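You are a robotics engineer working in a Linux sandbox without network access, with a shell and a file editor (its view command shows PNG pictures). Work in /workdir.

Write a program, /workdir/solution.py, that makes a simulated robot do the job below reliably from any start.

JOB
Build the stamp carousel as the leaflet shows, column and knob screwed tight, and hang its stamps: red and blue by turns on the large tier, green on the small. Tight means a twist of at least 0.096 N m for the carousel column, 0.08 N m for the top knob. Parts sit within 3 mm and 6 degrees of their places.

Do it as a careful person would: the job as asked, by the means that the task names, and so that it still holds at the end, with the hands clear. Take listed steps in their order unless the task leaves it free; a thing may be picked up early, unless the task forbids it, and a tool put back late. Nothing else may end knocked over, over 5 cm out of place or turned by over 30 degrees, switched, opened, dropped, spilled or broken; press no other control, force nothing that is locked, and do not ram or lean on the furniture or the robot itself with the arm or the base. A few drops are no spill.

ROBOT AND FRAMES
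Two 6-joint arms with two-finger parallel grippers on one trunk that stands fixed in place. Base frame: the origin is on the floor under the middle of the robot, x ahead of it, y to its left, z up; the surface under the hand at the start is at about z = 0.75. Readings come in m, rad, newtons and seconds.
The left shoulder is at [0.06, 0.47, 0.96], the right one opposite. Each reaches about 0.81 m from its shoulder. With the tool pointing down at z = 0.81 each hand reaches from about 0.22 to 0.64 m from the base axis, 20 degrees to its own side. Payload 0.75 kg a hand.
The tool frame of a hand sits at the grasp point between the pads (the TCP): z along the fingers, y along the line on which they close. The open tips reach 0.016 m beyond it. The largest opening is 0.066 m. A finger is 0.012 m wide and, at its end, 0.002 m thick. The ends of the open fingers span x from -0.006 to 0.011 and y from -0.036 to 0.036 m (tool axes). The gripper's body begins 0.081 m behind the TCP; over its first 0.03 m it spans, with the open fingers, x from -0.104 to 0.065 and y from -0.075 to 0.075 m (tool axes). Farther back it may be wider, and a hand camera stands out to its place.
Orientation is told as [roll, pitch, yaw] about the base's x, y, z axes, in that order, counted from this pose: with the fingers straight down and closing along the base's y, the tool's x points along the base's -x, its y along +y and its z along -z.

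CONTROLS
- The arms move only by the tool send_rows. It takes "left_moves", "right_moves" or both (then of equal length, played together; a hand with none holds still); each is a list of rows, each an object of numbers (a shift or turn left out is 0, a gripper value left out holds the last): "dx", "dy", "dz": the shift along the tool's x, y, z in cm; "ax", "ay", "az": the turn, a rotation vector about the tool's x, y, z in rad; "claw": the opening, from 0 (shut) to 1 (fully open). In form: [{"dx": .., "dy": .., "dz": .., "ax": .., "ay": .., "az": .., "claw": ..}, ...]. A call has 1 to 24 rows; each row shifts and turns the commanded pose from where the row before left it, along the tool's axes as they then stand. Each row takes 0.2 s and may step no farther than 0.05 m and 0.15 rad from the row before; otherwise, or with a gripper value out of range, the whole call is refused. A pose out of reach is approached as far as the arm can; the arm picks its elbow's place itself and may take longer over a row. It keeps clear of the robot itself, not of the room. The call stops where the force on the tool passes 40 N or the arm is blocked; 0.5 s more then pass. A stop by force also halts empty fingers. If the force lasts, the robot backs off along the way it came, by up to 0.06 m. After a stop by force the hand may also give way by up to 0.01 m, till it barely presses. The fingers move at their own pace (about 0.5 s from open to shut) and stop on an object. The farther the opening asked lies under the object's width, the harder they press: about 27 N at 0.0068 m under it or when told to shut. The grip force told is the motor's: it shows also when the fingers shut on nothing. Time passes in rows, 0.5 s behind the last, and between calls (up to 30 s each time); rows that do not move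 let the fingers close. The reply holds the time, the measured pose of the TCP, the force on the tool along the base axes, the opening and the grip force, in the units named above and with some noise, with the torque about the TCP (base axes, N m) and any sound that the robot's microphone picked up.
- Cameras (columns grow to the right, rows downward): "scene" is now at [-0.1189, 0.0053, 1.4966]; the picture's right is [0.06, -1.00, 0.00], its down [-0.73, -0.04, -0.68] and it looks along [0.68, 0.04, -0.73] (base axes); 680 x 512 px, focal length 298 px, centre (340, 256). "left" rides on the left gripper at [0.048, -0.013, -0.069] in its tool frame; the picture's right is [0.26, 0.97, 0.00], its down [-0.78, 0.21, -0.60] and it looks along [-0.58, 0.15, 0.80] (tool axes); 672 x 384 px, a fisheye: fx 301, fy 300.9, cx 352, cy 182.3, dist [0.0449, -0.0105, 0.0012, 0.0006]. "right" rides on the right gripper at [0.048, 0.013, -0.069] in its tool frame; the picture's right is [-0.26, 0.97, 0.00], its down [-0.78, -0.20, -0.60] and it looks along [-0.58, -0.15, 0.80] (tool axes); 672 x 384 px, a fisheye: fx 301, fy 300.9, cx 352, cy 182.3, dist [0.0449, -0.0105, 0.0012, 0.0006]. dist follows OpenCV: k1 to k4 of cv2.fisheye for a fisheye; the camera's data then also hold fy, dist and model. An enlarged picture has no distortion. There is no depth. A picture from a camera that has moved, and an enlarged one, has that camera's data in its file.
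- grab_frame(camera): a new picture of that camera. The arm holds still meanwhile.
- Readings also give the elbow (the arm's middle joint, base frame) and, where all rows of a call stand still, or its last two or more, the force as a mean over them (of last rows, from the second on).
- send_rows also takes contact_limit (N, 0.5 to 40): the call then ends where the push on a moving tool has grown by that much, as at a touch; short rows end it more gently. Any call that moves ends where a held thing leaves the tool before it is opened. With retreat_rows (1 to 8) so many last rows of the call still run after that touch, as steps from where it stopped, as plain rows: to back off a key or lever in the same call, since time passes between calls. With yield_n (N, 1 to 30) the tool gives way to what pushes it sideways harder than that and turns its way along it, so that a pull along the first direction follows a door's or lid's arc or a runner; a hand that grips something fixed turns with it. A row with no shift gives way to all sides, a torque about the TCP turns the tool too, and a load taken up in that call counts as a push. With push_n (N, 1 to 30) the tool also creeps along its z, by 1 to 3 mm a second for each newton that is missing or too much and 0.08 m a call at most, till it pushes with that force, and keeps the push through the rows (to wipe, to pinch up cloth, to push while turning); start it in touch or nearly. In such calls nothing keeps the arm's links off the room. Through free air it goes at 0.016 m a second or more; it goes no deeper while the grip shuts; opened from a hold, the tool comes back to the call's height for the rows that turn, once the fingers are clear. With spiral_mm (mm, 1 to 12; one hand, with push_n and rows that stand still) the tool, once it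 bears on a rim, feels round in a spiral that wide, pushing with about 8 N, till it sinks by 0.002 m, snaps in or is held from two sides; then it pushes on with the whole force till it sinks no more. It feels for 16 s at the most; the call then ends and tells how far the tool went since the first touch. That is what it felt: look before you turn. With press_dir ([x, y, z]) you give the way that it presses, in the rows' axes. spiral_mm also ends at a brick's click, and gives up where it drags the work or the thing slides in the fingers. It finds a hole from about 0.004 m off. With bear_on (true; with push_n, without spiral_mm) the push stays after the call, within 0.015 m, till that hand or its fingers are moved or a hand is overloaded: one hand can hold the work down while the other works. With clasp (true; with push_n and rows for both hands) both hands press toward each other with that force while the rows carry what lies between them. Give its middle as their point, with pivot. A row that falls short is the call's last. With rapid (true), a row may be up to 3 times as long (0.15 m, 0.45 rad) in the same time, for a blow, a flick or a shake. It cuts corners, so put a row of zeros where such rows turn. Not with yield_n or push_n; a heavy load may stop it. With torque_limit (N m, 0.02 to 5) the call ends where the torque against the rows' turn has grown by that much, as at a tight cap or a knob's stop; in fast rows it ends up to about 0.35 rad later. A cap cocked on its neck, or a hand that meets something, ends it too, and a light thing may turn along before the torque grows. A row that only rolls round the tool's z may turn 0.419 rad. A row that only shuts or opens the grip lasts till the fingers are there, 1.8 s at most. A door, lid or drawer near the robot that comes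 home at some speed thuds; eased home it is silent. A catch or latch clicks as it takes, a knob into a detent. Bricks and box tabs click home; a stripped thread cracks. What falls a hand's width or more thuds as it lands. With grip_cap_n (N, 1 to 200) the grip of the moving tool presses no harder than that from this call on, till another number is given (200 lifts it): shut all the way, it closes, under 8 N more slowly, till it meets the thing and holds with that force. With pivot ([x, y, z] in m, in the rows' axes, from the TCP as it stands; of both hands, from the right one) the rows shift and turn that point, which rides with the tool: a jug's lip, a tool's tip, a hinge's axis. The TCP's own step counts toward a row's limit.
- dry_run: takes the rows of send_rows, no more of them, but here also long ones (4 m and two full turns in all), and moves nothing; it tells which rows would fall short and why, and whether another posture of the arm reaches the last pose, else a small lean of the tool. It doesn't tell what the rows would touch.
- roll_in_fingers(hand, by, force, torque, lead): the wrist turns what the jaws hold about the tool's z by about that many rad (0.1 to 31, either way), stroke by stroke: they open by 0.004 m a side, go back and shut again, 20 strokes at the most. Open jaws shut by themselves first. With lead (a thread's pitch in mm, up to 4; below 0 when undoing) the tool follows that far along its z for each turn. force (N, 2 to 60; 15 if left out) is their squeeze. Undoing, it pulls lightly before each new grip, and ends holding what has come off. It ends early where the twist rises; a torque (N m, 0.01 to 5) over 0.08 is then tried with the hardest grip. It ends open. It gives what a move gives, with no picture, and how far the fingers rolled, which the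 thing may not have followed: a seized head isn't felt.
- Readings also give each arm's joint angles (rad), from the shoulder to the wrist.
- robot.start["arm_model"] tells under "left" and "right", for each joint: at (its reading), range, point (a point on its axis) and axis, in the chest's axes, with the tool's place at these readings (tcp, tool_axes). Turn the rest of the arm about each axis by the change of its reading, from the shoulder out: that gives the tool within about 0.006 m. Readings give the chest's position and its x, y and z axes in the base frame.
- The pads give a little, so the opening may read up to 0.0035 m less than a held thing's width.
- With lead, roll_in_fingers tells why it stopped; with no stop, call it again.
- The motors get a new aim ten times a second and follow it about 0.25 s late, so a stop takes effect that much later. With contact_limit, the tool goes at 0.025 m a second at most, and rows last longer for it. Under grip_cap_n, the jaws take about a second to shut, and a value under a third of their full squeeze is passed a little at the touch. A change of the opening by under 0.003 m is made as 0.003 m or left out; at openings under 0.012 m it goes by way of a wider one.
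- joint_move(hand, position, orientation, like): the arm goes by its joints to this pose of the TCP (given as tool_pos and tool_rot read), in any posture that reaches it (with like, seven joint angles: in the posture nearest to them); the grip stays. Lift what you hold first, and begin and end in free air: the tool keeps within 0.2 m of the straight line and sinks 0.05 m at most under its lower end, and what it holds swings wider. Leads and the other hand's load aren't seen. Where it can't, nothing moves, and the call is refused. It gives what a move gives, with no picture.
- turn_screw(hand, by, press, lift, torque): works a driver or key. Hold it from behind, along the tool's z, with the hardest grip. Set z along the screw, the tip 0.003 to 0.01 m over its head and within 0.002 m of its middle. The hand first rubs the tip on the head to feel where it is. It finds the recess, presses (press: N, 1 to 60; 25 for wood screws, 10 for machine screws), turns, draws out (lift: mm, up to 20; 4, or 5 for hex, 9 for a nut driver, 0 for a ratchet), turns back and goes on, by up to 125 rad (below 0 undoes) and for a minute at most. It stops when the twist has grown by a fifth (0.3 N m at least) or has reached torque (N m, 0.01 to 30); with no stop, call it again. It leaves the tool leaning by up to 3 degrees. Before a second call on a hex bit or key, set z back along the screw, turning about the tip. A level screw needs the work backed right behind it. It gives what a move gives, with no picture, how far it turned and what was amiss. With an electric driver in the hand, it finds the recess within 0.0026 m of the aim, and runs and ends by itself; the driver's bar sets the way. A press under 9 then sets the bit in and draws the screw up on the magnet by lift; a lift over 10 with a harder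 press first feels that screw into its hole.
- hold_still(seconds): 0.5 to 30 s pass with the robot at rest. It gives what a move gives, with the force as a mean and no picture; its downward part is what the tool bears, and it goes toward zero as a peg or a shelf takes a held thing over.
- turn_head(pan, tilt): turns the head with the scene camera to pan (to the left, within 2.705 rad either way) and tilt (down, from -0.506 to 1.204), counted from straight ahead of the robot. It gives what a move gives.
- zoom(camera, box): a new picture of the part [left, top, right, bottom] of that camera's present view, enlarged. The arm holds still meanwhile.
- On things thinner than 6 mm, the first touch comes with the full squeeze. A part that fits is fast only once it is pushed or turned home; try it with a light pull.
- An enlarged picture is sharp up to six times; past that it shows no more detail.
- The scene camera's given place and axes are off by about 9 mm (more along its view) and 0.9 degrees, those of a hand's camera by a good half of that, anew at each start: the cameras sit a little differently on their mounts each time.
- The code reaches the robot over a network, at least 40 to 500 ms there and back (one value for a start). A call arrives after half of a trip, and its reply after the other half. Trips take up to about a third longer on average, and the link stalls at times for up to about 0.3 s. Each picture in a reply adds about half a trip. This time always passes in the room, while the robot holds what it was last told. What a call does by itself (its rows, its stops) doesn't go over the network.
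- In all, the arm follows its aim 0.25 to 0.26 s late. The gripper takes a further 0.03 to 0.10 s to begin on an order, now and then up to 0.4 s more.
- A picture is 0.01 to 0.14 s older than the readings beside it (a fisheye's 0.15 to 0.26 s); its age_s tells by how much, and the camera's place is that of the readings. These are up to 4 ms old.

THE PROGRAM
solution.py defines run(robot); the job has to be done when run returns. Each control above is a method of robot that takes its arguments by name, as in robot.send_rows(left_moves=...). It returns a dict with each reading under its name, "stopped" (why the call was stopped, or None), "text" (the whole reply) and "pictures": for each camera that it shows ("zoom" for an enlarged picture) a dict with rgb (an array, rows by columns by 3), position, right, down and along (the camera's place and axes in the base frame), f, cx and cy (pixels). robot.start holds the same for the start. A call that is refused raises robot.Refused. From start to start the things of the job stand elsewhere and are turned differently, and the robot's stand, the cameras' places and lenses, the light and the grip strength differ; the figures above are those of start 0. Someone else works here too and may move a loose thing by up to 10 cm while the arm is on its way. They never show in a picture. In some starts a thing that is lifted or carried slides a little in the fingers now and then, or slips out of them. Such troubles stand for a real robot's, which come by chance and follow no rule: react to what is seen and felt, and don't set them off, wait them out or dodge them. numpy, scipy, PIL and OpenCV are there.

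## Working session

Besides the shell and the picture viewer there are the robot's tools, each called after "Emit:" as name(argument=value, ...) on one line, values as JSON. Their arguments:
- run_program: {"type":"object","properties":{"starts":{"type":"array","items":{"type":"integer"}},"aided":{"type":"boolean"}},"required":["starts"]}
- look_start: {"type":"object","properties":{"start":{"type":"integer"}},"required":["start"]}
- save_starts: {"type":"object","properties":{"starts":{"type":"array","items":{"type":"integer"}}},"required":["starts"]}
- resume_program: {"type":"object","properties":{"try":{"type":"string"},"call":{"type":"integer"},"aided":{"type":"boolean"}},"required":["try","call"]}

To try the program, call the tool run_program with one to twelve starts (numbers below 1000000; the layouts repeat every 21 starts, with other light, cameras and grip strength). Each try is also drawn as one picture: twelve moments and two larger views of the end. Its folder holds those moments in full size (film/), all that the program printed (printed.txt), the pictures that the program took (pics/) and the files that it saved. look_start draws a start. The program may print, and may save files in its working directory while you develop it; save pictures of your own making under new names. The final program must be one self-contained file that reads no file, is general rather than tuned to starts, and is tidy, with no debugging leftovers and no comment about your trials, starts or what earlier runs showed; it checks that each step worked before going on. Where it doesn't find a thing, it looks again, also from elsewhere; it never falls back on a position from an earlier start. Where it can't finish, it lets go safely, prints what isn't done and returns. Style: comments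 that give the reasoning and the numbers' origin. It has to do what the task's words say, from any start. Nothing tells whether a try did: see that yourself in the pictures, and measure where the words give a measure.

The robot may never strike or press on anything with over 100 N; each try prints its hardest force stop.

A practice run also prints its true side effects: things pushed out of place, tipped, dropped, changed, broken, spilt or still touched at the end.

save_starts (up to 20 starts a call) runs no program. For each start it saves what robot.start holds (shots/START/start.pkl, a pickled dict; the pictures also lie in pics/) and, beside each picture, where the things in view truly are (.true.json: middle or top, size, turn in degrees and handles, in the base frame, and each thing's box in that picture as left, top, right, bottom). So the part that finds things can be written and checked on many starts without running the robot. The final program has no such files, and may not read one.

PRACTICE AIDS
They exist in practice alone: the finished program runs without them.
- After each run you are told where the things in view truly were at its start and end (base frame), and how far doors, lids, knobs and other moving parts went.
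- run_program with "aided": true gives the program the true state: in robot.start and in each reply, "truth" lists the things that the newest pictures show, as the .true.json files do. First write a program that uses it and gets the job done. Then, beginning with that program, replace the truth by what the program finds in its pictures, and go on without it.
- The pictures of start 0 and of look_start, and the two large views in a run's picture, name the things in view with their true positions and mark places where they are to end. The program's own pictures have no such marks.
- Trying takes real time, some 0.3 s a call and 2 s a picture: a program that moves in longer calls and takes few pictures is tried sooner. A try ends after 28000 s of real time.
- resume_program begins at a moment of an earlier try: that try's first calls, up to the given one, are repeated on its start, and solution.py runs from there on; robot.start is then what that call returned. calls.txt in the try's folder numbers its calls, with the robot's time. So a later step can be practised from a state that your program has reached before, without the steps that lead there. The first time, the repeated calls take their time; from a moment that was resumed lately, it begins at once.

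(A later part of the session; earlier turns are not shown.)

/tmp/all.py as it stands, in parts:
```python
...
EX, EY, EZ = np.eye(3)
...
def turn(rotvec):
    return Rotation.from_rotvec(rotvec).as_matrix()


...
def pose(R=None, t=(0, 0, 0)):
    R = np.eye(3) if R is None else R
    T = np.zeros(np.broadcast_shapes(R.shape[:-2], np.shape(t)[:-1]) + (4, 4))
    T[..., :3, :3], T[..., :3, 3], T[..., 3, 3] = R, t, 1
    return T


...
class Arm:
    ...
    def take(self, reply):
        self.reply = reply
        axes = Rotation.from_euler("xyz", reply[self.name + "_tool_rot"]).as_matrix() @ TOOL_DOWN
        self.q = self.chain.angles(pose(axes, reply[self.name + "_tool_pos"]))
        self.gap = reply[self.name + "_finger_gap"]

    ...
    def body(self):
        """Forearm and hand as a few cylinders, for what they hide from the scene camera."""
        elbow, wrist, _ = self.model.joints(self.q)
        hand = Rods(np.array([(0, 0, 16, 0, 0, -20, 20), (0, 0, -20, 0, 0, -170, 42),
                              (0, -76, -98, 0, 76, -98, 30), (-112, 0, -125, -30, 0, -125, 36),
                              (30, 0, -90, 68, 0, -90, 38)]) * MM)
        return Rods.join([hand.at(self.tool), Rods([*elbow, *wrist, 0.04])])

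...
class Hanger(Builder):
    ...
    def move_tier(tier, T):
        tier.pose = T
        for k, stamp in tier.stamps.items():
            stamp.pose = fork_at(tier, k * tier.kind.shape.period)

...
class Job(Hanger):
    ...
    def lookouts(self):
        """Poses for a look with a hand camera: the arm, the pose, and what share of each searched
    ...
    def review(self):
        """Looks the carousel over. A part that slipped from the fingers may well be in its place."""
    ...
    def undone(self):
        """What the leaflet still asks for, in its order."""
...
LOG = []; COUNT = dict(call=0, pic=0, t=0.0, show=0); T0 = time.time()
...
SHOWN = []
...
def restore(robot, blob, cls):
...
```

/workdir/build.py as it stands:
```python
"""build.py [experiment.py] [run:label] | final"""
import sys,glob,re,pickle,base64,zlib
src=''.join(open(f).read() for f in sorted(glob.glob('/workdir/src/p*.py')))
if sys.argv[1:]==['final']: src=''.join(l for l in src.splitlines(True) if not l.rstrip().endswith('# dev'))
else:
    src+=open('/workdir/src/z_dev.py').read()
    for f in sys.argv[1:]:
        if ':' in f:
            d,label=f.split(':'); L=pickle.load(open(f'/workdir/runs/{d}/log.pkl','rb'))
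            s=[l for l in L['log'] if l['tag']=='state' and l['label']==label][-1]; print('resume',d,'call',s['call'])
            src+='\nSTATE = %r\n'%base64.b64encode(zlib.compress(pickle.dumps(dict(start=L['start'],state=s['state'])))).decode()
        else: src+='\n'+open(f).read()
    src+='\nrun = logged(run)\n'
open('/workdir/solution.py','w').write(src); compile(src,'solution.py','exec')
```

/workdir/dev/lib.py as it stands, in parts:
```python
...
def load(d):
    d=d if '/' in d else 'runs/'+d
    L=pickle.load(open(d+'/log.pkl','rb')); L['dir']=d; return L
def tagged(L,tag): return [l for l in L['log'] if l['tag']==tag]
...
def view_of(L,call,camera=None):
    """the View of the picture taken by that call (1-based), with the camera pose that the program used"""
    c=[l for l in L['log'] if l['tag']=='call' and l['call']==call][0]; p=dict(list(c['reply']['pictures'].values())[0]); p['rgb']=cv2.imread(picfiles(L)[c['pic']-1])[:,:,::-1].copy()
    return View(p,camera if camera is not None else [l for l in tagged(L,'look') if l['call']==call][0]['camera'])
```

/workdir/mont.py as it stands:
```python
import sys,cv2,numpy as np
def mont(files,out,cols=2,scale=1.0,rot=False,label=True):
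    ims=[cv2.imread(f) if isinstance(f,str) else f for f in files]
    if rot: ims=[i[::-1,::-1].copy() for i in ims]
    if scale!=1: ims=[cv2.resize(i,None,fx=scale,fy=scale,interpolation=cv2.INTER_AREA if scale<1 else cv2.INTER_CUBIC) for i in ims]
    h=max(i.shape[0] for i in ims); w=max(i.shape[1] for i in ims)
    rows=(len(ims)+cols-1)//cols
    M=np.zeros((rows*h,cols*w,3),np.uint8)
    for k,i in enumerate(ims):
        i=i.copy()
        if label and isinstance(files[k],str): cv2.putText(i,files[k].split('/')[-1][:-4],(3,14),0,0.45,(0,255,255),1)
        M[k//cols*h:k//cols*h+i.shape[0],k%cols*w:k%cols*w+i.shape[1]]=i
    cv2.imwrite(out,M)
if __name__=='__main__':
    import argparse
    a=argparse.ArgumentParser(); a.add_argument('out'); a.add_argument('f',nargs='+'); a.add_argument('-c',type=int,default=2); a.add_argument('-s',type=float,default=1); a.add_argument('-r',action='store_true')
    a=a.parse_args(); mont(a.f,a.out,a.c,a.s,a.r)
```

```bash
cd /workdir && cat src/p9b_stamps.py src/p9c_job.py src/z_dev.py
```

```text
# --------------------------------------------------------------------------------------
# The stamps. One hangs by its head in a fork; the tiers spin, which brings each fork to hand.
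# --------------------------------------------------------------------------------------
RED, BLUE, GREEN = (KINDS[colour + " stamp"] for colour in ("red", "blue", "green"))
FORK_RADIUS = {LARGE_TIER: 70 * MM, SMALL_TIER: 44 * MM}
HANG = -44 * MM         # a hung stamp's foot over its tier's: the plate, less foot and neck
# The way into a fork, outward and upward from the seat: from 18 mm before its tips, over the
# lips on them, to the slot's end, and down to just over the plate.
WAY_IN = np.array([(35, 0, 8), (-1, 0, 8), (-1, 0, 1)]) * MM


def fork_at(tier, angle):
    """The pose of a stamp in a fork at this angle on the tier; its x points outward."""
    return tier.pose @ pose(turn(angle * EZ)) @ pose(t=(FORK_RADIUS[tier.kind.shape], 0, HANG))


class Hanger(Builder):
    def tier_for(self, kind):
        """The tier that takes a kind of stamp; until it is on the stand, an imagined one."""
        level = 4 if kind is GREEN else 2
        if level < len(self.stack):
            return self.stack[level]
        return Part(STACK[level].kind, self.on_axis(STACK[level].seat)[0])

    def free_forks(self, kind):
        """The forks that may take a kind of stamp: red and blue go by turns."""
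        tier = self.tier_for(kind)
        return [k for k in range(round(2 * np.pi / tier.kind.shape.period))
                if all(k != j and (kind is GREEN or ((k - j) % 2 == 0) == (stamp.kind is kind))
                       for j, stamp in tier.stamps.items())]

    def green_offset(self):
        """The least turn of the small tier that brings the greens in line with the reds, as the
        leaflet's view from above has them."""
        red = next(part for part in self.fitted if part.kind is RED)
        return wrap(bearing(red.pose[:3, 0]) - bearing(self.tier_for(GREEN).pose[:3, 0]), np.pi / 2)

    # ---- turning the tiers

    @staticmethod
    def move_tier(tier, T):
        tier.pose = T
        for k, stamp in tier.stamps.items():
            stamp.pose = fork_at(tier, k * tier.kind.shape.period)

    def sight_tier(self, tier, view, doubt):
        """Refits how a tier is turned, to within that many rad. Tells the shift between where this
        camera sees it and where it is taken to be."""
        inward = inv(tier.pose)
        laden = Shape(tier.kind.shape, *[Placed(STAMP, inward @ stamp.pose)
                                         for stamp in tier.stamps.values()])
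        fit = locate(laden, tier.pose, self.screened(view, tier, *tier.stamps.values()),
                     spread([1.5 * MM * EX, 1.5 * MM * EY, 0.55 * MM * EZ], [doubt / 2.5 * EZ]),
                     tier.pose[:3, 3])
        show(tier.kind.name, view, laden, fit)  # dev
        note("resting", name=tier.kind.name, was=tier.pose, now=fit.pose, score=fit.score, seen=fit.seen)  # dev
        if fit.score < SEEN or fit.seen < 0.1:
            raise Trouble(f"the {tier.kind.name} isn't to be seen")
        self.move_tier(tier, pose(fit.pose[:3, :3], tier.pose[:3, 3]))
        return (fit.pose - tier.pose)[:3, 3]

    def portrait(self):
        """The carousel from the scene camera, but for what the busy arm hides."""
        view = self.scene(apply(self.stand, box_points((-0.095, -0.095, 0), (0.095, 0.095, 0.16), 1)))
        if self.busy:
            view.fingers = self.busy.body()
        return view

    def sight_tiers(self, view):
        for tier in self.stack:
            if tier.kind.shape in FORK_RADIUS:
                self.sight_tier(tier, view, tier.kind.shape.period / 2)

    def pushes(self, arm, tier, angle):
        """Runs of tool poses that turn a tier by an angle: the shut fingers dip between two forks,
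        outside the stamps' heads, and push one of them along."""
        period = tier.kind.shape.period
        radius = FORK_RADIUS[tier.kind.shape] + 10 * MM
        touch = 17 * MM / radius                # half a fork and half the fingers
        facing = bearing(self.stand[:3, 3] - apply(self.base, arm.chain.shoulder))
        runs = []
        for fork in bearing(tier.pose[:3, 0]) + np.arange(0, 2 * np.pi - 0.1, period):
            first = fork - np.sign(angle) * min(period / 2, touch + 0.2)
            last = fork - np.sign(angle) * touch + angle
            back = last - np.sign(angle) * 0.08
            angles = np.r_[first, np.linspace(first, last, 7), back, back]
            places = tier.pose[:3, 3] + np.c_[radius * np.cos(angles), radius * np.sin(angles),
                                              np.r_[0.03, [-0.003] * 8, 0.03]]
            for lean in (0.35, 0.6, 0.8):
                for follows in (1, 0.5):
                    yaws = facing + follows * np.unwrap(wrap(angles + np.pi - facing))
                    runs.append([pose(tool_axes(yaw, lean), place) @ pose(t=-PAD)
                                 for place, yaw in zip(places, yaws)])
        return np.array(runs)

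    def turn_tier(self, tier, angle):
        """Turns a tier by this angle, or by as much of it as one push does. The small tier rides
        on the large one, so the hand keeps out of all the room that it sweeps."""
        obstacles = self.obstacles(tier, *tier.stamps.values())
        if tier.kind.shape is LARGE_TIER:
            obstacles = Rods.join([obstacles, Rods(CAROUSEL.rows[1:]).at(self.stand)])
        for share in (1, 0.7, 0.45, 0.25):
            by = share * np.clip(angle, -2.4, 2.4)
            for arm in sorted(self.arms, key=lambda arm: arm is not self.busy):
                runs = self.pushes(arm, tier, by)
                cost, k = self.best_run(arm, runs, 0, obstacles)
                if cost < 2:
                    self.use(arm)
                    run = runs[k]
                    self.travel(arm, run[0], self.obstacles(), gap=0)
                    arc = [blend(a, b, share) for a, b in zip(run[1:7], run[2:8]) for share in (0, 0.5)]
                    arm.follow((arm.line(arm.tool, run[1]), SLOW),
                               (arm.model.angles(np.array([*arc, run[7]])), SLOW / 2),
                               (arm.line(run[7], run[8]), SLOW), (arm.line(run[8], run[9]), SLOW))
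                    for upper in self.stack[self.stack.index(tier):]:
                        self.move_tier(upper, upper.pose @ pose(turn(by * EZ)))
                    note("say", text=f"pushed {tier.kind.name} by {by:.2f} of {angle:.2f} with {arm.name} cost {cost:.2f}")  # dev
                    return self.sight_tiers(self.portrait())
        raise Trouble(f"neither hand can turn the {tier.kind.name}")

    # ---- hanging

    def facing(self, arm, tier):
        """The angle on a tier that points at an arm's shoulder."""
        return bearing(apply(inv(tier.pose) @ self.base, arm.chain.shoulder))

    def entry(self, arm, hold, tier, angle):
        """The cost of hanging a stamp in a fork at this angle, and the tool's poses on the way."""
        fork = fork_at(tier, angle)
        runs = shifted(fork, WAY_IN @ fork[:3, :3].T) @ SPINS[:, None] @ inv(hold)
        cost, k = self.best_run(arm, runs, RED.width + LOOSE_GRIP,
                                self.obstacles(tier, *tier.stamps.values(), *self.loose))
        return cost, runs[k]

    def way_in(self, kind, arm, hold):
        if kind.shape is not STAMP:
            return super().way_in(kind, arm, hold)
        tier = self.tier_for(kind)
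        return self.entry(arm, hold, tier, self.facing(arm, tier))

    def fetch_fork(self, kind, arm, hold):
        """Turns a stamp's tier till a fork for it is handy; tells the fork and the way into it."""
        tier = self.tier_for(kind)
        period = tier.kind.shape.period
        for _ in range(6):
            facing = self.facing(arm, tier)
            fork = min(self.free_forks(kind), key=lambda k: abs(wrap(k * period - facing)))
            aside = wrap(facing - fork * period)
            cost, run = self.entry(arm, hold, tier, fork * period)
            note("say", text=f"fork {fork} aside {aside:.2f} cost {cost:.2f}")  # dev
            if abs(aside) < 1.1 and cost < self.way_in(kind, arm, hold)[0] + 0.6:
                return fork, run
            self.turn_tier(tier, aside)
        raise Trouble(f"the {tier.kind.name} doesn't turn")

    def fit_hung(self, stamp, view, shift):
        """Fits a stamp that should be in its fork, or farther out in the slot."""
        x, y = stamp.pose[:3, :2].T
        fit = locate(STAMP, shifted(stamp.pose, shift), self.screened(view, stamp),
                     spread([4 * MM * x, 0.5 * MM * y, 0.4 * MM * EZ], [0.02 * x, 0.02 * y]),
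                     apply(stamp.pose, -HANG * EZ))
        show("hung", view, STAMP, fit)  # dev
        note("resting", name=stamp.kind.name, was=shifted(stamp.pose, shift), now=fit.pose, score=fit.score, seen=fit.seen)  # dev
        return fit

    def hang(self, kind):
        plan = self.prepare(kind)
        arm, stamp, tier = plan.arm, plan.part, self.tier_for(kind)
        fork, run = self.fetch_fork(kind, arm, plan.hold)
        angle = fork * tier.kind.shape.period
        self.pick(plan)
        self.carry(arm, stamp, run[0])
        view = self.close_up(arm)
        self.find_held(arm, stamp, view)
        shift = self.sight_tier(tier, view, 0.2)
        seat, hold = shifted(fork_at(tier, angle), shift), stamp.hold
        way = [nearest_spin(stamp.pose, T) @ inv(hold) for T in shifted(seat, WAY_IN @ seat[:3, :3].T)]
        arm.move(way[0])
        arm.settle(way[0])
        self.loose.remove(stamp)
        for _ in range(3):
            arm.move(way[1], pace=SLOW / 2)
            if norm(arm.miss(way[1])) > 1.2 * MM:
                arm.move(way[1])
            arm.move(way[2])
            note("say", text=f"in fork, miss {(arm.miss(way[2]) * 1e3).round(1)}")  # dev
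            arm.grip(kind.width + LOOSE_GRIP)
            arm.move(arm.tool @ pose(t=-0.035 * EZ))
            view, stamp.pose, stamp.hold = self.close_up(arm), fork_at(tier, angle), None
            tier.stamps[fork] = stamp
            shift = self.sight_tier(tier, view, 0.2)
            fit = self.fit_hung(stamp, view, shift)
            if fit.score < SEEN:
                del tier.stamps[fork]
                self.lose(stamp, "doesn't hang in its fork")
            # It has to be within 3 mm of its seat, and the picture tells that to about 1 mm.
            out = (apply(fit.pose, -HANG * EZ) - apply(stamp.pose, -HANG * EZ) - shift) @ seat[:3, 0]
            note("say", text=f"out {out * 1e3:.1f}")  # dev
            if out < 2 * MM:
                return
            arm.move(shifted(way[2], (out + MM) * seat[:3, 0] - MM * EZ))
            arm.grip(0)
            way = shifted(np.array(way), -MM * seat[:3, 0])
        raise Trouble(f"the {kind.name} doesn't go home in its fork")


# --------------------------------------------------------------------------------------
# The job as a whole: taking stock of what is where, and going on from there after a mishap.
# --------------------------------------------------------------------------------------
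MISHAPS = 5             # so many in a row with no step done, and the job is given up
LAST_TURN = 0.04        # rad by which the greens may be out of line; 6 degrees would do


def credit(part):
    """How far a doubtful find is believed: straight edges often pass for a lying rod or tube."""
    return part.score - 0.1 * (not part.upright)


class Job(Hanger):
    def __init__(self, robot):
        super().__init__(robot)
        self.mirages = []                       # doubtful finds that have had their try

    def lacking(self, kind):
        return kind.count - sum(part.kind is kind for part in self.loose + self.fitted)

    def missing(self):
        return [kind for kind in KINDS.values() if self.lacking(kind) > 0]

    def accept(self, part):
        """Takes a find for a loose part, if one is lacking and no other stands there."""
        if self.lacking(part.kind) > 0 and self.obstacles().distance(part.middle + 6 * MM * EZ) > 4 * MM:
            note("say", text=f"found {part.kind.name} {(part.middle * 1e3).round()} {part.score:.2f} {'' if part.upright else 'lying'}")  # dev
            self.loose.append(part)
        return part in self.loose

    def survey(self, views, cells):
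        """Searches these squares for the parts that are lacking, and tells the doubtful finds.
        Distinct kinds come first and are masked, so that plain ones aren't seen in them."""
        def mask(solid):
            for view in views:
                view.cover(solid.corners(16), 2)

        for view in views:
            view.screens = Rods([])
            view.discount(BOARD, np.eye(4))
        for solid in [BASE.solid.at(self.stand)] + [part.solid for part in self.loose + self.fitted]:
            mask(solid)
        doubts = []
        for posture in (0, 1):
            for kind in self.missing():
                for rest in kind.rests[posture:posture + 1]:
                    for fit in search(kind, rest, views, cells, 40):
                        part = Part(kind, fit.pose, merit(fit))
                        if part.score > (0.6 if kind.hue else SURE) and self.accept(part):
                            mask(part.solid)
                        elif part.score > SEEN:
                            doubts.append(part)
        return doubts

    def lookouts(self):
        """Poses for a look with a hand camera: the arm, the pose, and what share of each searched
        square it has in sight."""
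        marks = CELLS[:, None] + np.array([(1, 1, 0), (1, -1, 0), (-1, 1, 0), (-1, -1, 0)]) * 0.022
        marks[..., 2] = ground(marks) + 0.01
        places = [np.array([x, y, z]) for x in (-0.15, -0.05, 0.05) for y in np.arange(-5, 5) * 0.1
                  for z in (0.13, 0.22)]
        obstacles, found = self.obstacles(), []
        for arm in self.arms:
            shoulder = apply(self.base, arm.chain.shoulder)
            q = arm.model.angles(np.array([pose(tool_axes(bearing(place - shoulder) + yaw, lean), place)
                                           for place in places for yaw in (-0.9, 0, 0.9)
                                           for lean in (-0.3, 0.1)]))
            q = q[arm.model.ease(q) > 0.15]
            view = View(arm.lens, arm.model.mount())
            view.fingers = Fingers(np.eye(4), OPEN)
            for T in arm.model.tool(q[self.clearance(arm, q, OPEN, obstacles) > 0.03]):
                local = apply(inv(T), marks.reshape(-1, 3))
                seen = view.sees(local) & (norm(local - view.eye) < 0.36)
                seen[seen] = ~obstacles.hides(marks.reshape(-1, 3)[seen], apply(T, view.eye), 0)
                found.append((arm, T, seen.reshape(-1, 4).mean(1)))
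        return found

    def look_around(self, doubts):
        """Searches with the hand cameras, first where a part was lost or may be, then everywhere.
        If that finds nothing sure, the best doubtful finds are tried."""
        worth = 1 + 20.0 * (norm((CELLS - self.lost_at)[:, :2]) < 0.12)
        for kind in self.missing():
            for part in sorted((part for part in doubts if part.kind is kind), key=credit)[-2:]:
                worth[norm(CELLS - part.middle).argmin()] += 100 * credit(part)
        lookouts = self.lookouts()
        for _ in range(min(10, len(lookouts))):
            gains = [shares @ worth * (1 if arm is self.busy else 0.7) for arm, _, shares in lookouts]
            arm, T, shares = lookouts.pop(np.argmax(gains))
            self.use(arm)
            self.travel(arm, T, self.obstacles(), gap=OPEN, margin=0.03)
            note("say", text=f"lookout {arm.name} {(T[:3, 3] * 1e3).round()} cells {(shares > 0).sum()} for {[k.name for k in self.missing()]}")  # dev
            doubts += self.survey([self.close_up(arm)], CELLS[shares > 0])
            worth *= 1 - 0.8 * shares
            if not self.missing():
                return
        for part in sorted(doubts, key=credit, reverse=True):
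            if credit(part) > 0.55 and all(norm(part.middle - spot) > 0.015 for spot in self.mirages):
                self.mirages += [part.middle] * self.accept(part)

    def review_forks(self, view):
        """Goes by what the picture shows in the forks, where it is plain."""
        for kind in (RED, BLUE, GREEN):
            tier = self.tier_for(kind)
            shift = self.sight_tier(tier, view, 0.1)
            for k in [k for k, stamp in tier.stamps.items() if stamp.kind is kind] + self.free_forks(kind):
                stamp = tier.stamps.get(k) or Part(kind, fork_at(tier, k * tier.kind.shape.period))
                if k in tier.stamps or self.lacking(kind):
                    fit = self.fit_hung(stamp, view, shift)
                    coloured = kind.colours(view, fit.pose)
                    if coloured and fit.score > SEEN + 0.05:
                        tier.stamps[k] = stamp
                    elif not coloured and fit.score < SEEN and fit.seen > 0.6:
                        tier.stamps.pop(k, None)

    def review(self):
        """Looks the carousel over. A part that slipped from the fingers may well be in its place."""
        view = self.portrait()
        fit = self.fit_stand(view, 0.03)
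        if fit.score > SEEN and norm((fit.pose - self.stand)[:2, 3]) > 4 * MM:
            self.move_stand(fit.pose)
        self.sight_tiers(view)
        if len(self.stack) == len(STACK):
            return self.review_forks(view)
        step = STACK[len(self.stack)]
        if self.lacking(step.kind):
            part = Part(step.kind, self.on_axis(step.seat)[0])
            part.pose[2, 3] += (step.tip - ENTRY - step.seat) / 2 * part.slack
            if self.sight_seat(part, view):
                self.stack.append(part)

    def take_stock(self):
        """With both arms parked: finds out anew where everything is."""
        views = self.overview(0.004)
        for part in list(self.loose):
            view = self.screened(clearest(views, part.middle), part)
            fit = align(part.kind.shape, part.pose, [view], RESTING, 3 * MM)
            if fit.seen > 0.5 and (fit.score < SEEN or not part.kind.colours(view, fit.pose)):
                note("say", text=f"gone {part.kind.name} {(part.middle * 1e3).round()} {fit.score:.2f}")  # dev
                self.loose.remove(part)
        doubts = self.survey(views, CELLS)
        self.review()
        try:
            self.unseen = max([-1] + [kind.shape.height for kind in self.missing()])
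            for arm in self.arms[::-1]:
                if not arm.calibrated:
                    self.use(arm)
                    self.calibrate(arm)
            if self.missing():
                self.look_around(doubts)
        finally:
            self.unseen = -1

    def clear_hands(self):
        """Puts down what a hand may still hold, and parks it."""
        arm = self.busy
        for part in [part for part in self.loose if part.hold is not None]:
            part.pose, self.lost_at = arm.tool @ part.hold, arm.tool[:3, 3]
            try:
                if arm.gap < 3 * MM:
                    raise Trouble(f"the {part.kind.name} has slipped out")
                self.set_down(arm, part, sum(self.free_spots(part), []))
            except Trouble:
                self.loose.remove(part)
        if arm:
            if arm.reply[arm.name + "_grip_force"] > 5 and arm.gap > 3 * MM:
                arm.grip(min(arm.gap + LOOSE_GRIP, OPEN))
            self.withdraw(arm)
            self.park(arm)
            self.busy = None

    def start_afresh(self):
        self.clear_hands()
        for arm in self.arms[::-1]:
            arm.anchor(self.parking(arm))
        if not any(arm.calibrated for arm in self.arms):
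            self.find_board()
        self.take_stock()

    def undone(self):
        """What the leaflet still asks for, in its order."""
        steps = [f"tighten the {part.kind.name}" for part in self.stack if part.slack]
        steps += [f"fit the {step.kind.name}" for step in STACK[len(self.stack):]]
        for kind in (RED, BLUE, GREEN):
            steps += [f"hang a {kind.name}"] * (kind.count - sum(p.kind is kind for p in self.fitted))
        if not steps and abs(self.green_offset()) > LAST_TURN:
            steps.append("turn the greens in line with the reds")
        return steps

    def step(self):
        if len(self.stack) < len(STACK) or self.stack[-1].slack:
            return self.build()
        for kind in (RED, BLUE, GREEN):
            if sum(part.kind is kind for part in self.fitted) < kind.count:
                return self.hang(kind)
        self.turn_tier(self.tier_for(GREEN), self.green_offset())

    def work(self):
        """Goes through the leaflet. After a mishap, and once more at the end, it takes stock."""
        mishaps, fewest, in_doubt = 0, np.inf, True
        in_doubt = not STATE  # dev
        while mishaps < MISHAPS:
            try:
                if in_doubt:
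                    self.start_afresh()
                    checkpoint(self, f"stock{COUNT['call']}")  # dev
                    if not self.undone():
                        return
                self.step()
                checkpoint(self, f"step{len(self.fitted)}" + "s" * (bool(self.stack) and self.stack[-1].slack))  # dev
                if len(self.fitted) >= STOP: return  # dev
                in_doubt = not self.undone()
                if len(self.undone()) < fewest:
                    mishaps, fewest, self.tried = 0, len(self.undone()), []
                mishaps += len(self.undone()) <= 1 and not in_doubt
            except Exception as why:            # whatever it was, the hands have to be got clear
                note("say", text="TROUBLE " + repr(why) + str([x.split(', in ')[1] for x in traceback.format_exc().split('\n') if ', in ' in x][1:]))  # dev
                if not isinstance(why, Trouble): note("crash", text=traceback.format_exc())  # dev
                print(f"Mishap: {why}.")
                mishaps, in_doubt = mishaps + 1, True
        with suppress(Exception):
            self.clear_hands()


def run(robot):
    job = Job(robot)
    if STATE: job = restore(robot, STATE, Job)  # dev
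    job.work()
    undone = job.undone()
    print("Not done: " + "; ".join(undone) + "." if undone else "The carousel is built and hung.")


# ---- development hooks (left out of the final program)
import pickle, time, traceback, os
LOG = []; COUNT = dict(call=0, pic=0, t=0.0, show=0); T0 = time.time()
def note(tag, **kw):
    LOG.append(dict(tag=tag, call=COUNT['call'], pic=COUNT['pic'], t=COUNT['t'], real=time.time() - T0, **pickle.loads(pickle.dumps(kw))))
def show(tag, view, shape, fit, size=360):
    P, uv, _ = view.trace(shape, fit.pose, 3); uv = uv[view.sees(P)]
    note('fit', what=tag, pose=fit.pose, score=fit.score, seen=fit.seen, camera=view.camera, n=COUNT['show'])
    if not len(uv): uv = np.array([[0, 0], view.size])
    c = (uv.min(0) + uv.max(0)) / 2; s = size / ((uv.max(0) - uv.min(0)).max() * 1.25 + 20)
    M = np.array([[s, 0, size / 2 - s * c[0]], [0, s, size / 2 - s * c[1]]])
    im = cv2.warpAffine((255 * (view.rgb[:, :, ::-1] / 255.) ** 0.7).astype(np.uint8), M, (size, size), flags=cv2.INTER_CUBIC)
    for p in uv @ M[:, :2].T + M[:, 2]: cv2.circle(im, (int(round(p[0])), int(round(p[1]))), 1, (255, 0, 255), -1)
    cv2.putText(im, f"{COUNT['show']} c{COUNT['call']} {tag} {fit.score:.2f} {fit.seen:.2f}", (3, 14), 0, 0.45, (0, 255, 255))
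    SHOWN.append(cv2.imencode('.jpg', im, [1, 85])[1]); COUNT['show'] += 1
SHOWN = []
class Logged:
    def __init__(s, robot): s._r = robot; s.start = robot.start; s.Refused = robot.Refused
    def __getattr__(s, name):
        def call(**kw):
            r = getattr(s._r, name)(**kw); COUNT['call'] += 1; COUNT['pic'] += len(r.get('pictures') or {}); COUNT['t'] = r.get('t', COUNT['t'])
            note('call', name=name, kw=kw, reply={k: (v if k != 'pictures' else {c: {a: b for a, b in p.items() if a != 'rgb'} for c, p in v.items()}) for k, v in r.items()})
            return r
        return call
def logged(main):
    def run(robot):
        proxy = Logged(robot)
        try: main(proxy)
        except Exception: tb = traceback.format_exc(); note('crash', text=tb); print(tb.strip().split('\n')[-1], [x.split(', in ')[1] for x in tb.split('\n') if ', in ' in x][2:])
        finally:
            start = {k: (v if k != 'pictures' else {c: {a: b for a, b in p.items() if a != 'rgb'} for c, p in v.items()}) for k, v in proxy.start.items()}
            pickle.dump(dict(log=LOG, shown=SHOWN, start=start), open('log.pkl', 'wb'))
    return run
def checkpoint(b, label):
    pack = lambda p: dict(name=p.kind.name, pose=p.pose, score=p.score, slack=p.slack, stamps={k: pack(s) for k, s in p.stamps.items()})
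    note('state', label=label, state=dict(base=b.base, stand=b.stand, loose=[pack(p) for p in b.loose], stack=[pack(p) for p in b.stack], busy=b.busy and b.busy.name,
         arms=[dict(aim=a.aim, errors=a.model.errors, sightings=a.model.sightings, tips=a.model.tips_seen, reply={k: v for k, v in a.reply.items() if k != 'pictures'}) for a in b.arms]))
def restore(robot, blob, cls):
    import base64, zlib
    d = pickle.loads(zlib.decompress(base64.b64decode(blob))) if isinstance(blob, str) else blob
    start, s = d['start'], d['state']
    for c, p in start['pictures'].items(): p['rgb'] = np.zeros((512, 680, 3) if c == 'scene' else (384, 672, 3), np.uint8)
    robot.start = start
    b = cls(robot); b.base, b.stand = s['base'], s['stand']
    def unpack(x):
        p = Part(KINDS[x['name']], x['pose'], x['score']); p.slack = x['slack']; p.stamps = {k: unpack(y) for k, y in x['stamps'].items()}; return p
    if 'fitted' in s:
        old = lambda ps, x, slack: dict(name=x[0], pose=x[1], score=x[2], slack=slack and x[0] in ('column', 'knob'), stamps={k: old(ps, ps[i], False) for k, i in x[4].items()})
        s['loose'], s['stack'] = [old(s['loose'], x, True) for x in s['loose']], [old(s['fitted'], x, False) for x in s['fitted'][:7]]
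    b.loose, b.stack = [unpack(x) for x in s['loose']], [unpack(x) for x in s['stack']]
    for a, x in zip(b.arms, s['arms']):
        a.aim, a.model.errors, a.model.sightings, a.model.tips_seen, a.model.base = x['aim'], x['errors'], x['sightings'], x['tips'], b.base
        a.take(x['reply']); a.calibrated = True
        if len(a.model.errors) < 23: a.model.errors = np.r_[a.model.errors, 0, 0, 0]; a.model.fit()
        if a.name == s['busy']: b.busy = a
    return b
STATE, STOP = None, 99
def where(arm, part, tag):
    P = arm.tool @ part.hold; r = arm.reply
    note('where', what=tag, p=P[:3, 3] * 1000, axis=P[:3, 2], f=r[arm.name + '_force'], tq=r[arm.name + '_ft_torque'], gap=arm.gap, q=arm.q, text=r['text'], stopped=r['stopped'])
def peek(b, z0=0.0, z1=0.2, r=0.05):
    v = b.scene(box_points((-r, -r, z0), (r, r, z1), 1)); im = v.rgb[:, :, ::-1].copy()
    cv2.putText(im, f"{COUNT['show']} c{COUNT['call']}", (3, 14), 0, 0.45, (0, 255, 255))
    SHOWN.append(cv2.imencode('.jpg', cv2.resize(im, (478, 360), interpolation=cv2.INTER_AREA)[:, 59:419], [1, 85])[1]); note('fit', what='peek', score=0, seen=0, n=COUNT['show']); COUNT['show'] += 1
```

```bash
cd /workdir && cat /tmp/t6.py; cat dev/lib.py; cat dev/r.py; cat dev/plan_all.py; ls runs | tail -30
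```

```text
exec(open('/workdir/dev/lib.py').read())
class R: pass
L=load('016_start1'); L2=load('017_start1')
def state(L,label): return restore(R(),dict(start=L['start'],state=[s for s in tagged(L,'state') if s['label']==label][0]['state']),Job)
# held parts
for run in ('016_start1','016_start5','016_start7','017_start1'):
    LL=load(run); b=state(L,'step1'); b.loose=[]; b.stack=[]
    part=None
    for l in LL['log']:
        if l['tag']=='gripped': part=Part(KINDS[l['name']],None); part.grasp=part.hold=l['hold']; fresh=True
        if l['tag']=='held':
            v,tool=hand_view(LL,l['call'])
            class A: pass
            a=A(); a.tool=tool; a.gap=.02; LOG.clear(); t=time.time()
            try: b.find_held(a,part,v,fresh)
            except Trouble as e: print(e)
            h=LOG[-1]; g=part.kind.grip*EZ
            print(run,l['call'],h['name'],f"{h['score']:.2f} free {h['other']:.2f}",apply(h['now'],g)*1e3,'old',apply(l['now'],g)*1e3,f"{l['score']:.2f} {time.time()-t:.1f}s"); fresh=False
b=state(L2,'step10'); LOG.clear()
b.move_tier(b.stack[2],b.stack[2].pose@pose(turn(-1.57*EZ)))
v=view_of(L2,303); a=b.arms[1]; a.take([c for c in tagged(L2,'call') if c['call']==302][0]['reply'])
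b.portrait=lambda:v; v.fingers=a.body()
del b.stack[2].stamps[6]
t=time.time(); b.review(); print(time.time()-t,b.stack[2].stamps.keys(),b.undone())
for l in LOG:
    if l['tag']=='fit': print(l['what'],f"{l['score']:.2f} {l['seen']:.2f}")
t=time.time(); b.unseen=.065; lo=b.lookouts(); print(len(lo),time.time()-t,'covered',(np.max([s for _,_,s in lo],0)>.7).mean(), np.mean([(s>0).sum() for _,_,s in lo]))
mont([cv2.imdecode(s,1) for s in SHOWN[-8:]],'/tmp/a.png',4,1)
import sys,os,pickle,glob,json,time
os.environ.setdefault('OMP_NUM_THREADS','1'); os.environ.setdefault('OPENBLAS_NUM_THREADS','1')
sys.path.insert(0,'/workdir/dev'); sys.path.insert(0,'/workdir')
_SRC="".join(open(f).read() for f in sorted(glob.glob("/workdir/src/p*.py")))+open("/workdir/src/z_dev.py").read(); open("/tmp/all.py","w").write(_SRC); exec(compile(_SRC,"/tmp/all.py","exec"))
from ds import load_run
from mont import mont
np.set_printoptions(precision=2,suppress=True,linewidth=220)
def canvas(v,scale=1): return cv2.resize((255*(v.rgb[:,:,::-1]/255.)**0.7).astype(np.uint8),None,fx=scale,fy=scale,interpolation=cv2.INTER_CUBIC)
def paint(im,v,shape,T,scale=1,col=(255,0,255),spacing=3,text=None):
    P,uv,_=v.trace(shape,T,spacing); uv=uv[v.sees(P)]
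    for p in (uv+.5)*scale-.5: cv2.circle(im,(int(round(p[0])),int(round(p[1]))),int(scale>1),col,-1)
    if text and len(uv): cv2.putText(im,text,(int(uv[:,0].max()*scale),int(uv[:,1].min()*scale)+8),0,0.4,col)
    return im
def crop(v,shape,T,size=400,pad=15,col=(255,0,255),text=None):
    P,uv,_=v.trace(shape,T,3); ok=v.sees(P); c=(uv.min(0)+uv.max(0))/2; w=(uv.max(0)-uv.min(0)).max()+2*pad; s=size/w
    M=np.array([[s,0,size/2-s*c[0]],[0,s,size/2-s*c[1]]]); im=cv2.warpAffine(canvas(v),M,(size,size),flags=cv2.INTER_CUBIC)
    for p in uv[ok]@M[:,:2].T+M[:,2]: cv2.circle(im,(int(round(p[0])),int(round(p[1]))),1 if size>300 else 0,col,-1)
    if text: cv2.putText(im,text,(3,14),0,0.45,(0,255,255))
    return im
def load(d):
    d=d if '/' in d else 'runs/'+d
    L=pickle.load(open(d+'/log.pkl','rb')); L['dir']=d; return L
def tagged(L,tag): return [l for l in L['log'] if l['tag']==tag]
def shown(L,idx,out='/tmp/a.png',cols=4,scale=1): mont([cv2.imdecode(L['shown'][i],1) for i in idx],out,cols,scale)
def picfiles(L):
    f=sorted([f for f in glob.glob(L['dir']+'/pics/*.png') if not os.path.basename(f).startswith('000_')],key=lambda f:int(os.path.basename(f).split('_')[0]))
    return f[len(f)-tagged(L,'call')[-1]['pic']:]
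def hand_view(L,call):
    l=[l for l in tagged(L,'look') if l['call']==call][0]; v=view_of(L,call); v.fingers=Fingers(l["tool"],l["gap"]); return v,l['tool']
def view_of(L,call,camera=None):
    """the View of the picture taken by that call (1-based), with the camera pose that the program used"""
    c=[l for l in L['log'] if l['tag']=='call' and l['call']==call][0]; p=dict(list(c['reply']['pictures'].values())[0]); p['rgb']=cv2.imread(picfiles(L)[c['pic']-1])[:,:,::-1].copy()
    return View(p,camera if camera is not None else [l for l in tagged(L,'look') if l['call']==call][0]['camera'])
"""r.py RUN [first last]: summary of a run's log + montage of shown fits in /tmp/a.png"""
exec(open('/workdir/dev/lib.py').read())
L=load(sys.argv[1]); c0=int(sys.argv[2]) if len(sys.argv)>2 else 0; c1=int(sys.argv[3]) if len(sys.argv)>3 else 10**6
np.set_printoptions(precision=1,suppress=True,linewidth=220)
idx=[]
for l in L['log']:
    if not c0<=l['call']<=c1: continue
    if l['tag']=='sink' and l['radius']<.002 and l['miss'][2]>-.003 and 'V' not in os.environ: continue
    t=l['tag']; h=f"c{l['call']} t{l['t']:.0f}"
    if t=='fit' and l['what'] not in('board','fingers'): idx.append(l['n'])
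    if t in('resting','held'):
        k=KINDS[l['name'].replace(' SLID','')]; g=k.grip*EZ
        print(h,t,l['name'],f"{l['score']:.2f} {l['seen']:.2f}",'grip',apply(l['now'],g)*1e3,'d',(apply(l['now'],g)-apply(l['was'],g))*1e3,'rot',np.degrees(twist_between(l['was'],l['now'])[3:]))
    elif t=='stack': print(h,t,f"{l['score']:.2f} {l['seen']:.2f}",l['now'][:3,3]*1e3)
    elif t=='gripped': print(h,t,l['name'],f"gap {l['gap']*1e3:.1f}",'miss',l['miss']*1e3)
    elif t=='where': print(h,l['what'],l['p'],'tilt',np.degrees(l['axis'][:2]),'f',np.array(l['f']),'tq',l['tq'],f"gap {l['gap']*1e3:.1f}",l['stopped'] or '',' | '.join(x for x in l['text'].split('\n') if not x.startswith(('t:','left_','right_','chest','head pan','left joints','right joints'))))
    elif t=='sink': print(h,f"sink {l['drop']*1e3:.0f} r{l['radius']*1e3:.1f}",l['miss']*1e3)
    elif t=='plan': print(h,'plan',l['name'],l['arm'],f"{l['cost']:.1f}",'' if l['hold'] is None else f"lean {np.degrees(np.arctan2(-l['hold'][0,2],-l['hold'][2,2])):.0f}")
    elif t=='state': print(h,'STATE',l['label'])
    elif t=='crash': print(h,l['text'][-90:].strip())
    elif t=='say': print(h,l['text'])
idx=idx[-24:]
if idx: shown(L,idx,cols=min(4,len(idx)) if len(idx)<=12 else 6,scale=1 if len(idx)<=12 else 0.75)
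"""whole job on the stand-in for stored layouts"""
exec(open('/workdir/dev/lib.py').read()); exec(open('/workdir/dev/fake.py').read())
blind(); SAG*=0; FRICTION*=0
_sw=Builder.sweep
def sweep(s,arm,*a):
    _sw(s,arm,*a); shut=arm.gap<.03
    if shut and len(s.stack)==7: s.turned=getattr(s,'turned',0)+a[2]-a[1]; return .2*(s.turned>36)
    return .2*shut
Builder.sweep=sweep
Builder.check_seat=Builder.sight_stand=Hanger.sight_tiers=Hanger.portrait=lambda *a,**k:None
Hanger.sight_tier=lambda s,t,v,d:np.zeros(3)
Hands.clasp=lambda s,arm,part,w:arm.grip(0)
_miss=Arm.miss
Arm.miss=lambda arm,T:_miss(arm,T)*[1,1,0]
locate=lambda shape,T,*a,**k:Fit(T,1,1,None)
def layout(n):
    d=pickle.load(open(f'dev/lay{n}.pkl','rb')); F=Fake(pickle.load(open(f'shots/{n}/start.pkl','rb'))); b=Job(F); b.base=d['base']
    for a in b.arms: a.model.base=b.base; a.anchor(b.parking(a))
    for k,T,s in d['parts']:
        if k=='column': T=pose(t=(.111,.313,0))
        if k=='sleeve' and n in(12,14): T=pose(t=(.135,.38,-.012))
        if k=='sleeve' and n==3: T=shifted(T,[0,.002,0])
        b.loose.append(Part(KINDS[k],T,s))
    def width(name):
        a=[a for a in b.arms if a.name==name][0]; p=apply(a.chain.tool(a.q),PAD); p=apply(b.base,p)
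        return min([(q.solid.distance(p),q.kind.width) for q in b.loose+b.fitted if q.solid.distance(p)<.003],default=(0,0))[1]
    F.width=width; return F,b
def play(F,b,n=''):
    out=[]; t0=time.time()
    try:
        while b.undone():
            LOG.clear(); t=F.t; b.step(); b.tried=[]
            s=''
            for l in LOG:
                if l['tag']=='plan': s+=f" {l['name'][:3]}:"+(f"{l['arm'][0]}{np.degrees(np.arctan2(-l['hold'][0,2],-l['hold'][2,2])):.0f}({l['cost']:.1f})" if l['arm'] else 'NONE')
                if l['tag']=='say' and l['text'].startswith('pushed'): s+=' p'+l['text'].split('with ')[1][0]
                if l['tag']=='say' and l['text'].startswith(('reloc','turning')): s+=' ['+l['text']+']'
            out.append(s+f' {F.t-t:.0f}s')
    except Trouble as e: out.append(f' TROUBLE {e} '+str([x.split(', in ')[1] for x in traceback.format_exc().split('\n') if ', in ' in x][1:]))
    print(n,f'{F.t:.0f}s {F.calls} calls cpu {time.time()-t0:.0f}:',','.join(out),flush=True)
if __name__=='__main__':
  for n in map(int,sys.argv[1:]): play(*layout(n),n)
005_start14
005_start16
005_start19
005_start2
005_start3
005_start5
005_start7
005_start9
006_start0
006_start13
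007_start0
007_start1
008_start0
008_start1
009_start13
009_start2
009_start7
010_start0
010_start1
011_start1
012_start1
013_start1
014_start1
015_start1
015_start5
015_start7
016_start1
016_start5
016_start7
017_start1
```

```bash
cd /workdir && cat > /tmp/t6.py <<'EOF'
exec(open('/workdir/dev/lib.py').read())
import copy
class R: pass
L2=load('017_start1')
def state(L,label): return restore(R(),copy.deepcopy(dict(start=L['start'],state=[s for s in tagged(L,'state') if s['label']==label][0]['state'])),Job)
b=state(L2,'step10'); LOG.clear()
b.move_tier(b.stack[2],b.stack[2].pose@pose(turn(-1.57*EZ)))
v=view_of(L2,303); a=b.arms[1]; a.take([c for c in tagged(L2,'call') if c['call']==302][0]['reply'])
b.portrait=lambda:v; v.fingers=a.body()
print(b.stack[2].stamps.keys())
del b.stack[2].stamps[6]
t=time.time(); b.review(); print(time.time()-t,b.stack[2].stamps.keys(),b.undone())
for l in LOG:
    if l['tag']=='fit': print(l['what'],f"{l['score']:.2f} {l['seen']:.2f}")
t=time.time(); b.unseen=.065; lo=b.lookouts(); print(len(lo),time.time()-t,'covered',(np.max([s for _,_,s in lo],0)>.7).mean(), np.mean([(s>0).sum() for _,_,s in lo]))
mont([cv2.imdecode(s,1) for s in SHOWN[-12:]],'/tmp/a.png',4,1)
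EOF
python3 /tmp/t6.py
```

```text
dict_keys([6, 0, 2])
2.864290475845337 dict_keys([0, 2]) ['hang a red stamp', 'hang a red stamp', 'hang a blue stamp', 'hang a blue stamp', 'hang a blue stamp', 'hang a blue stamp', 'hang a green stamp', 'hang a green stamp', 'hang a green stamp', 'hang a green stamp']
stack 0.84 0.19
large tier 0.79 0.43
small tier 0.82 0.42
large tier 0.79 0.43
hung 0.81 1.00
hung 0.82 1.00
hung 0.00 0.00
hung 0.00 0.00
large tier 0.78 0.44
small tier 0.82 0.42
299 0.6511282920837402 covered 0.9340659340659341 22.08026755852843
```

View /tmp/a.png

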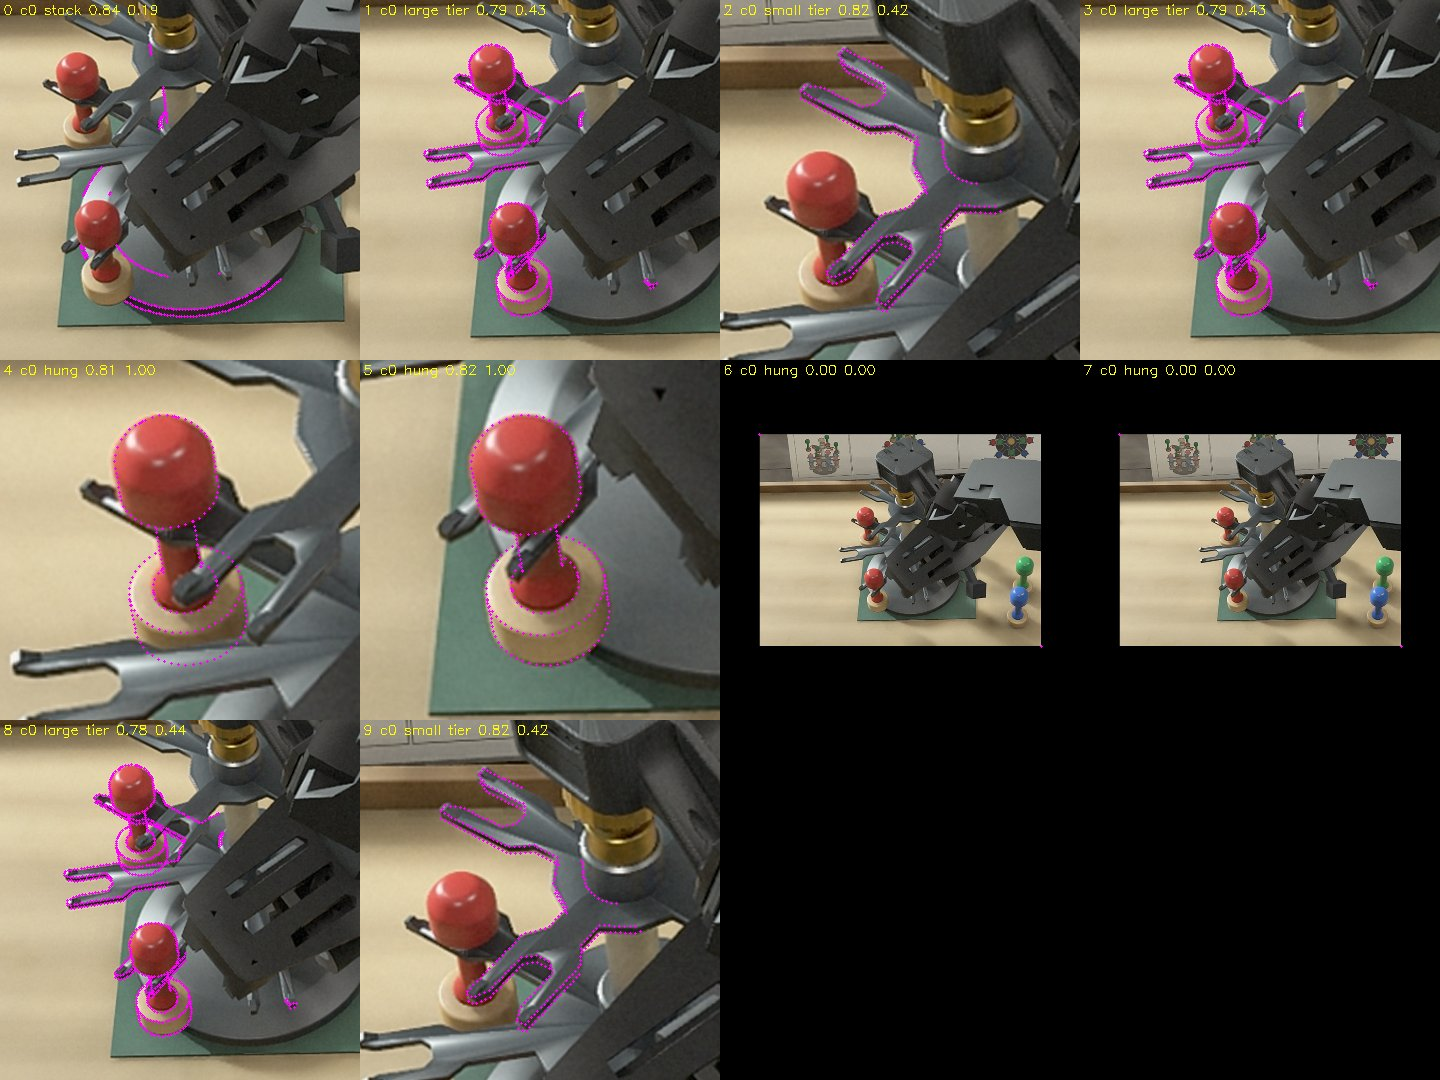

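```bash
cd /workdir && python3 build.py && python3 build.py final && python3 -m pyflakes solution.py 2>&1 | head; python3 build.py
```

```text
python3.13: No module named pyflakes
```

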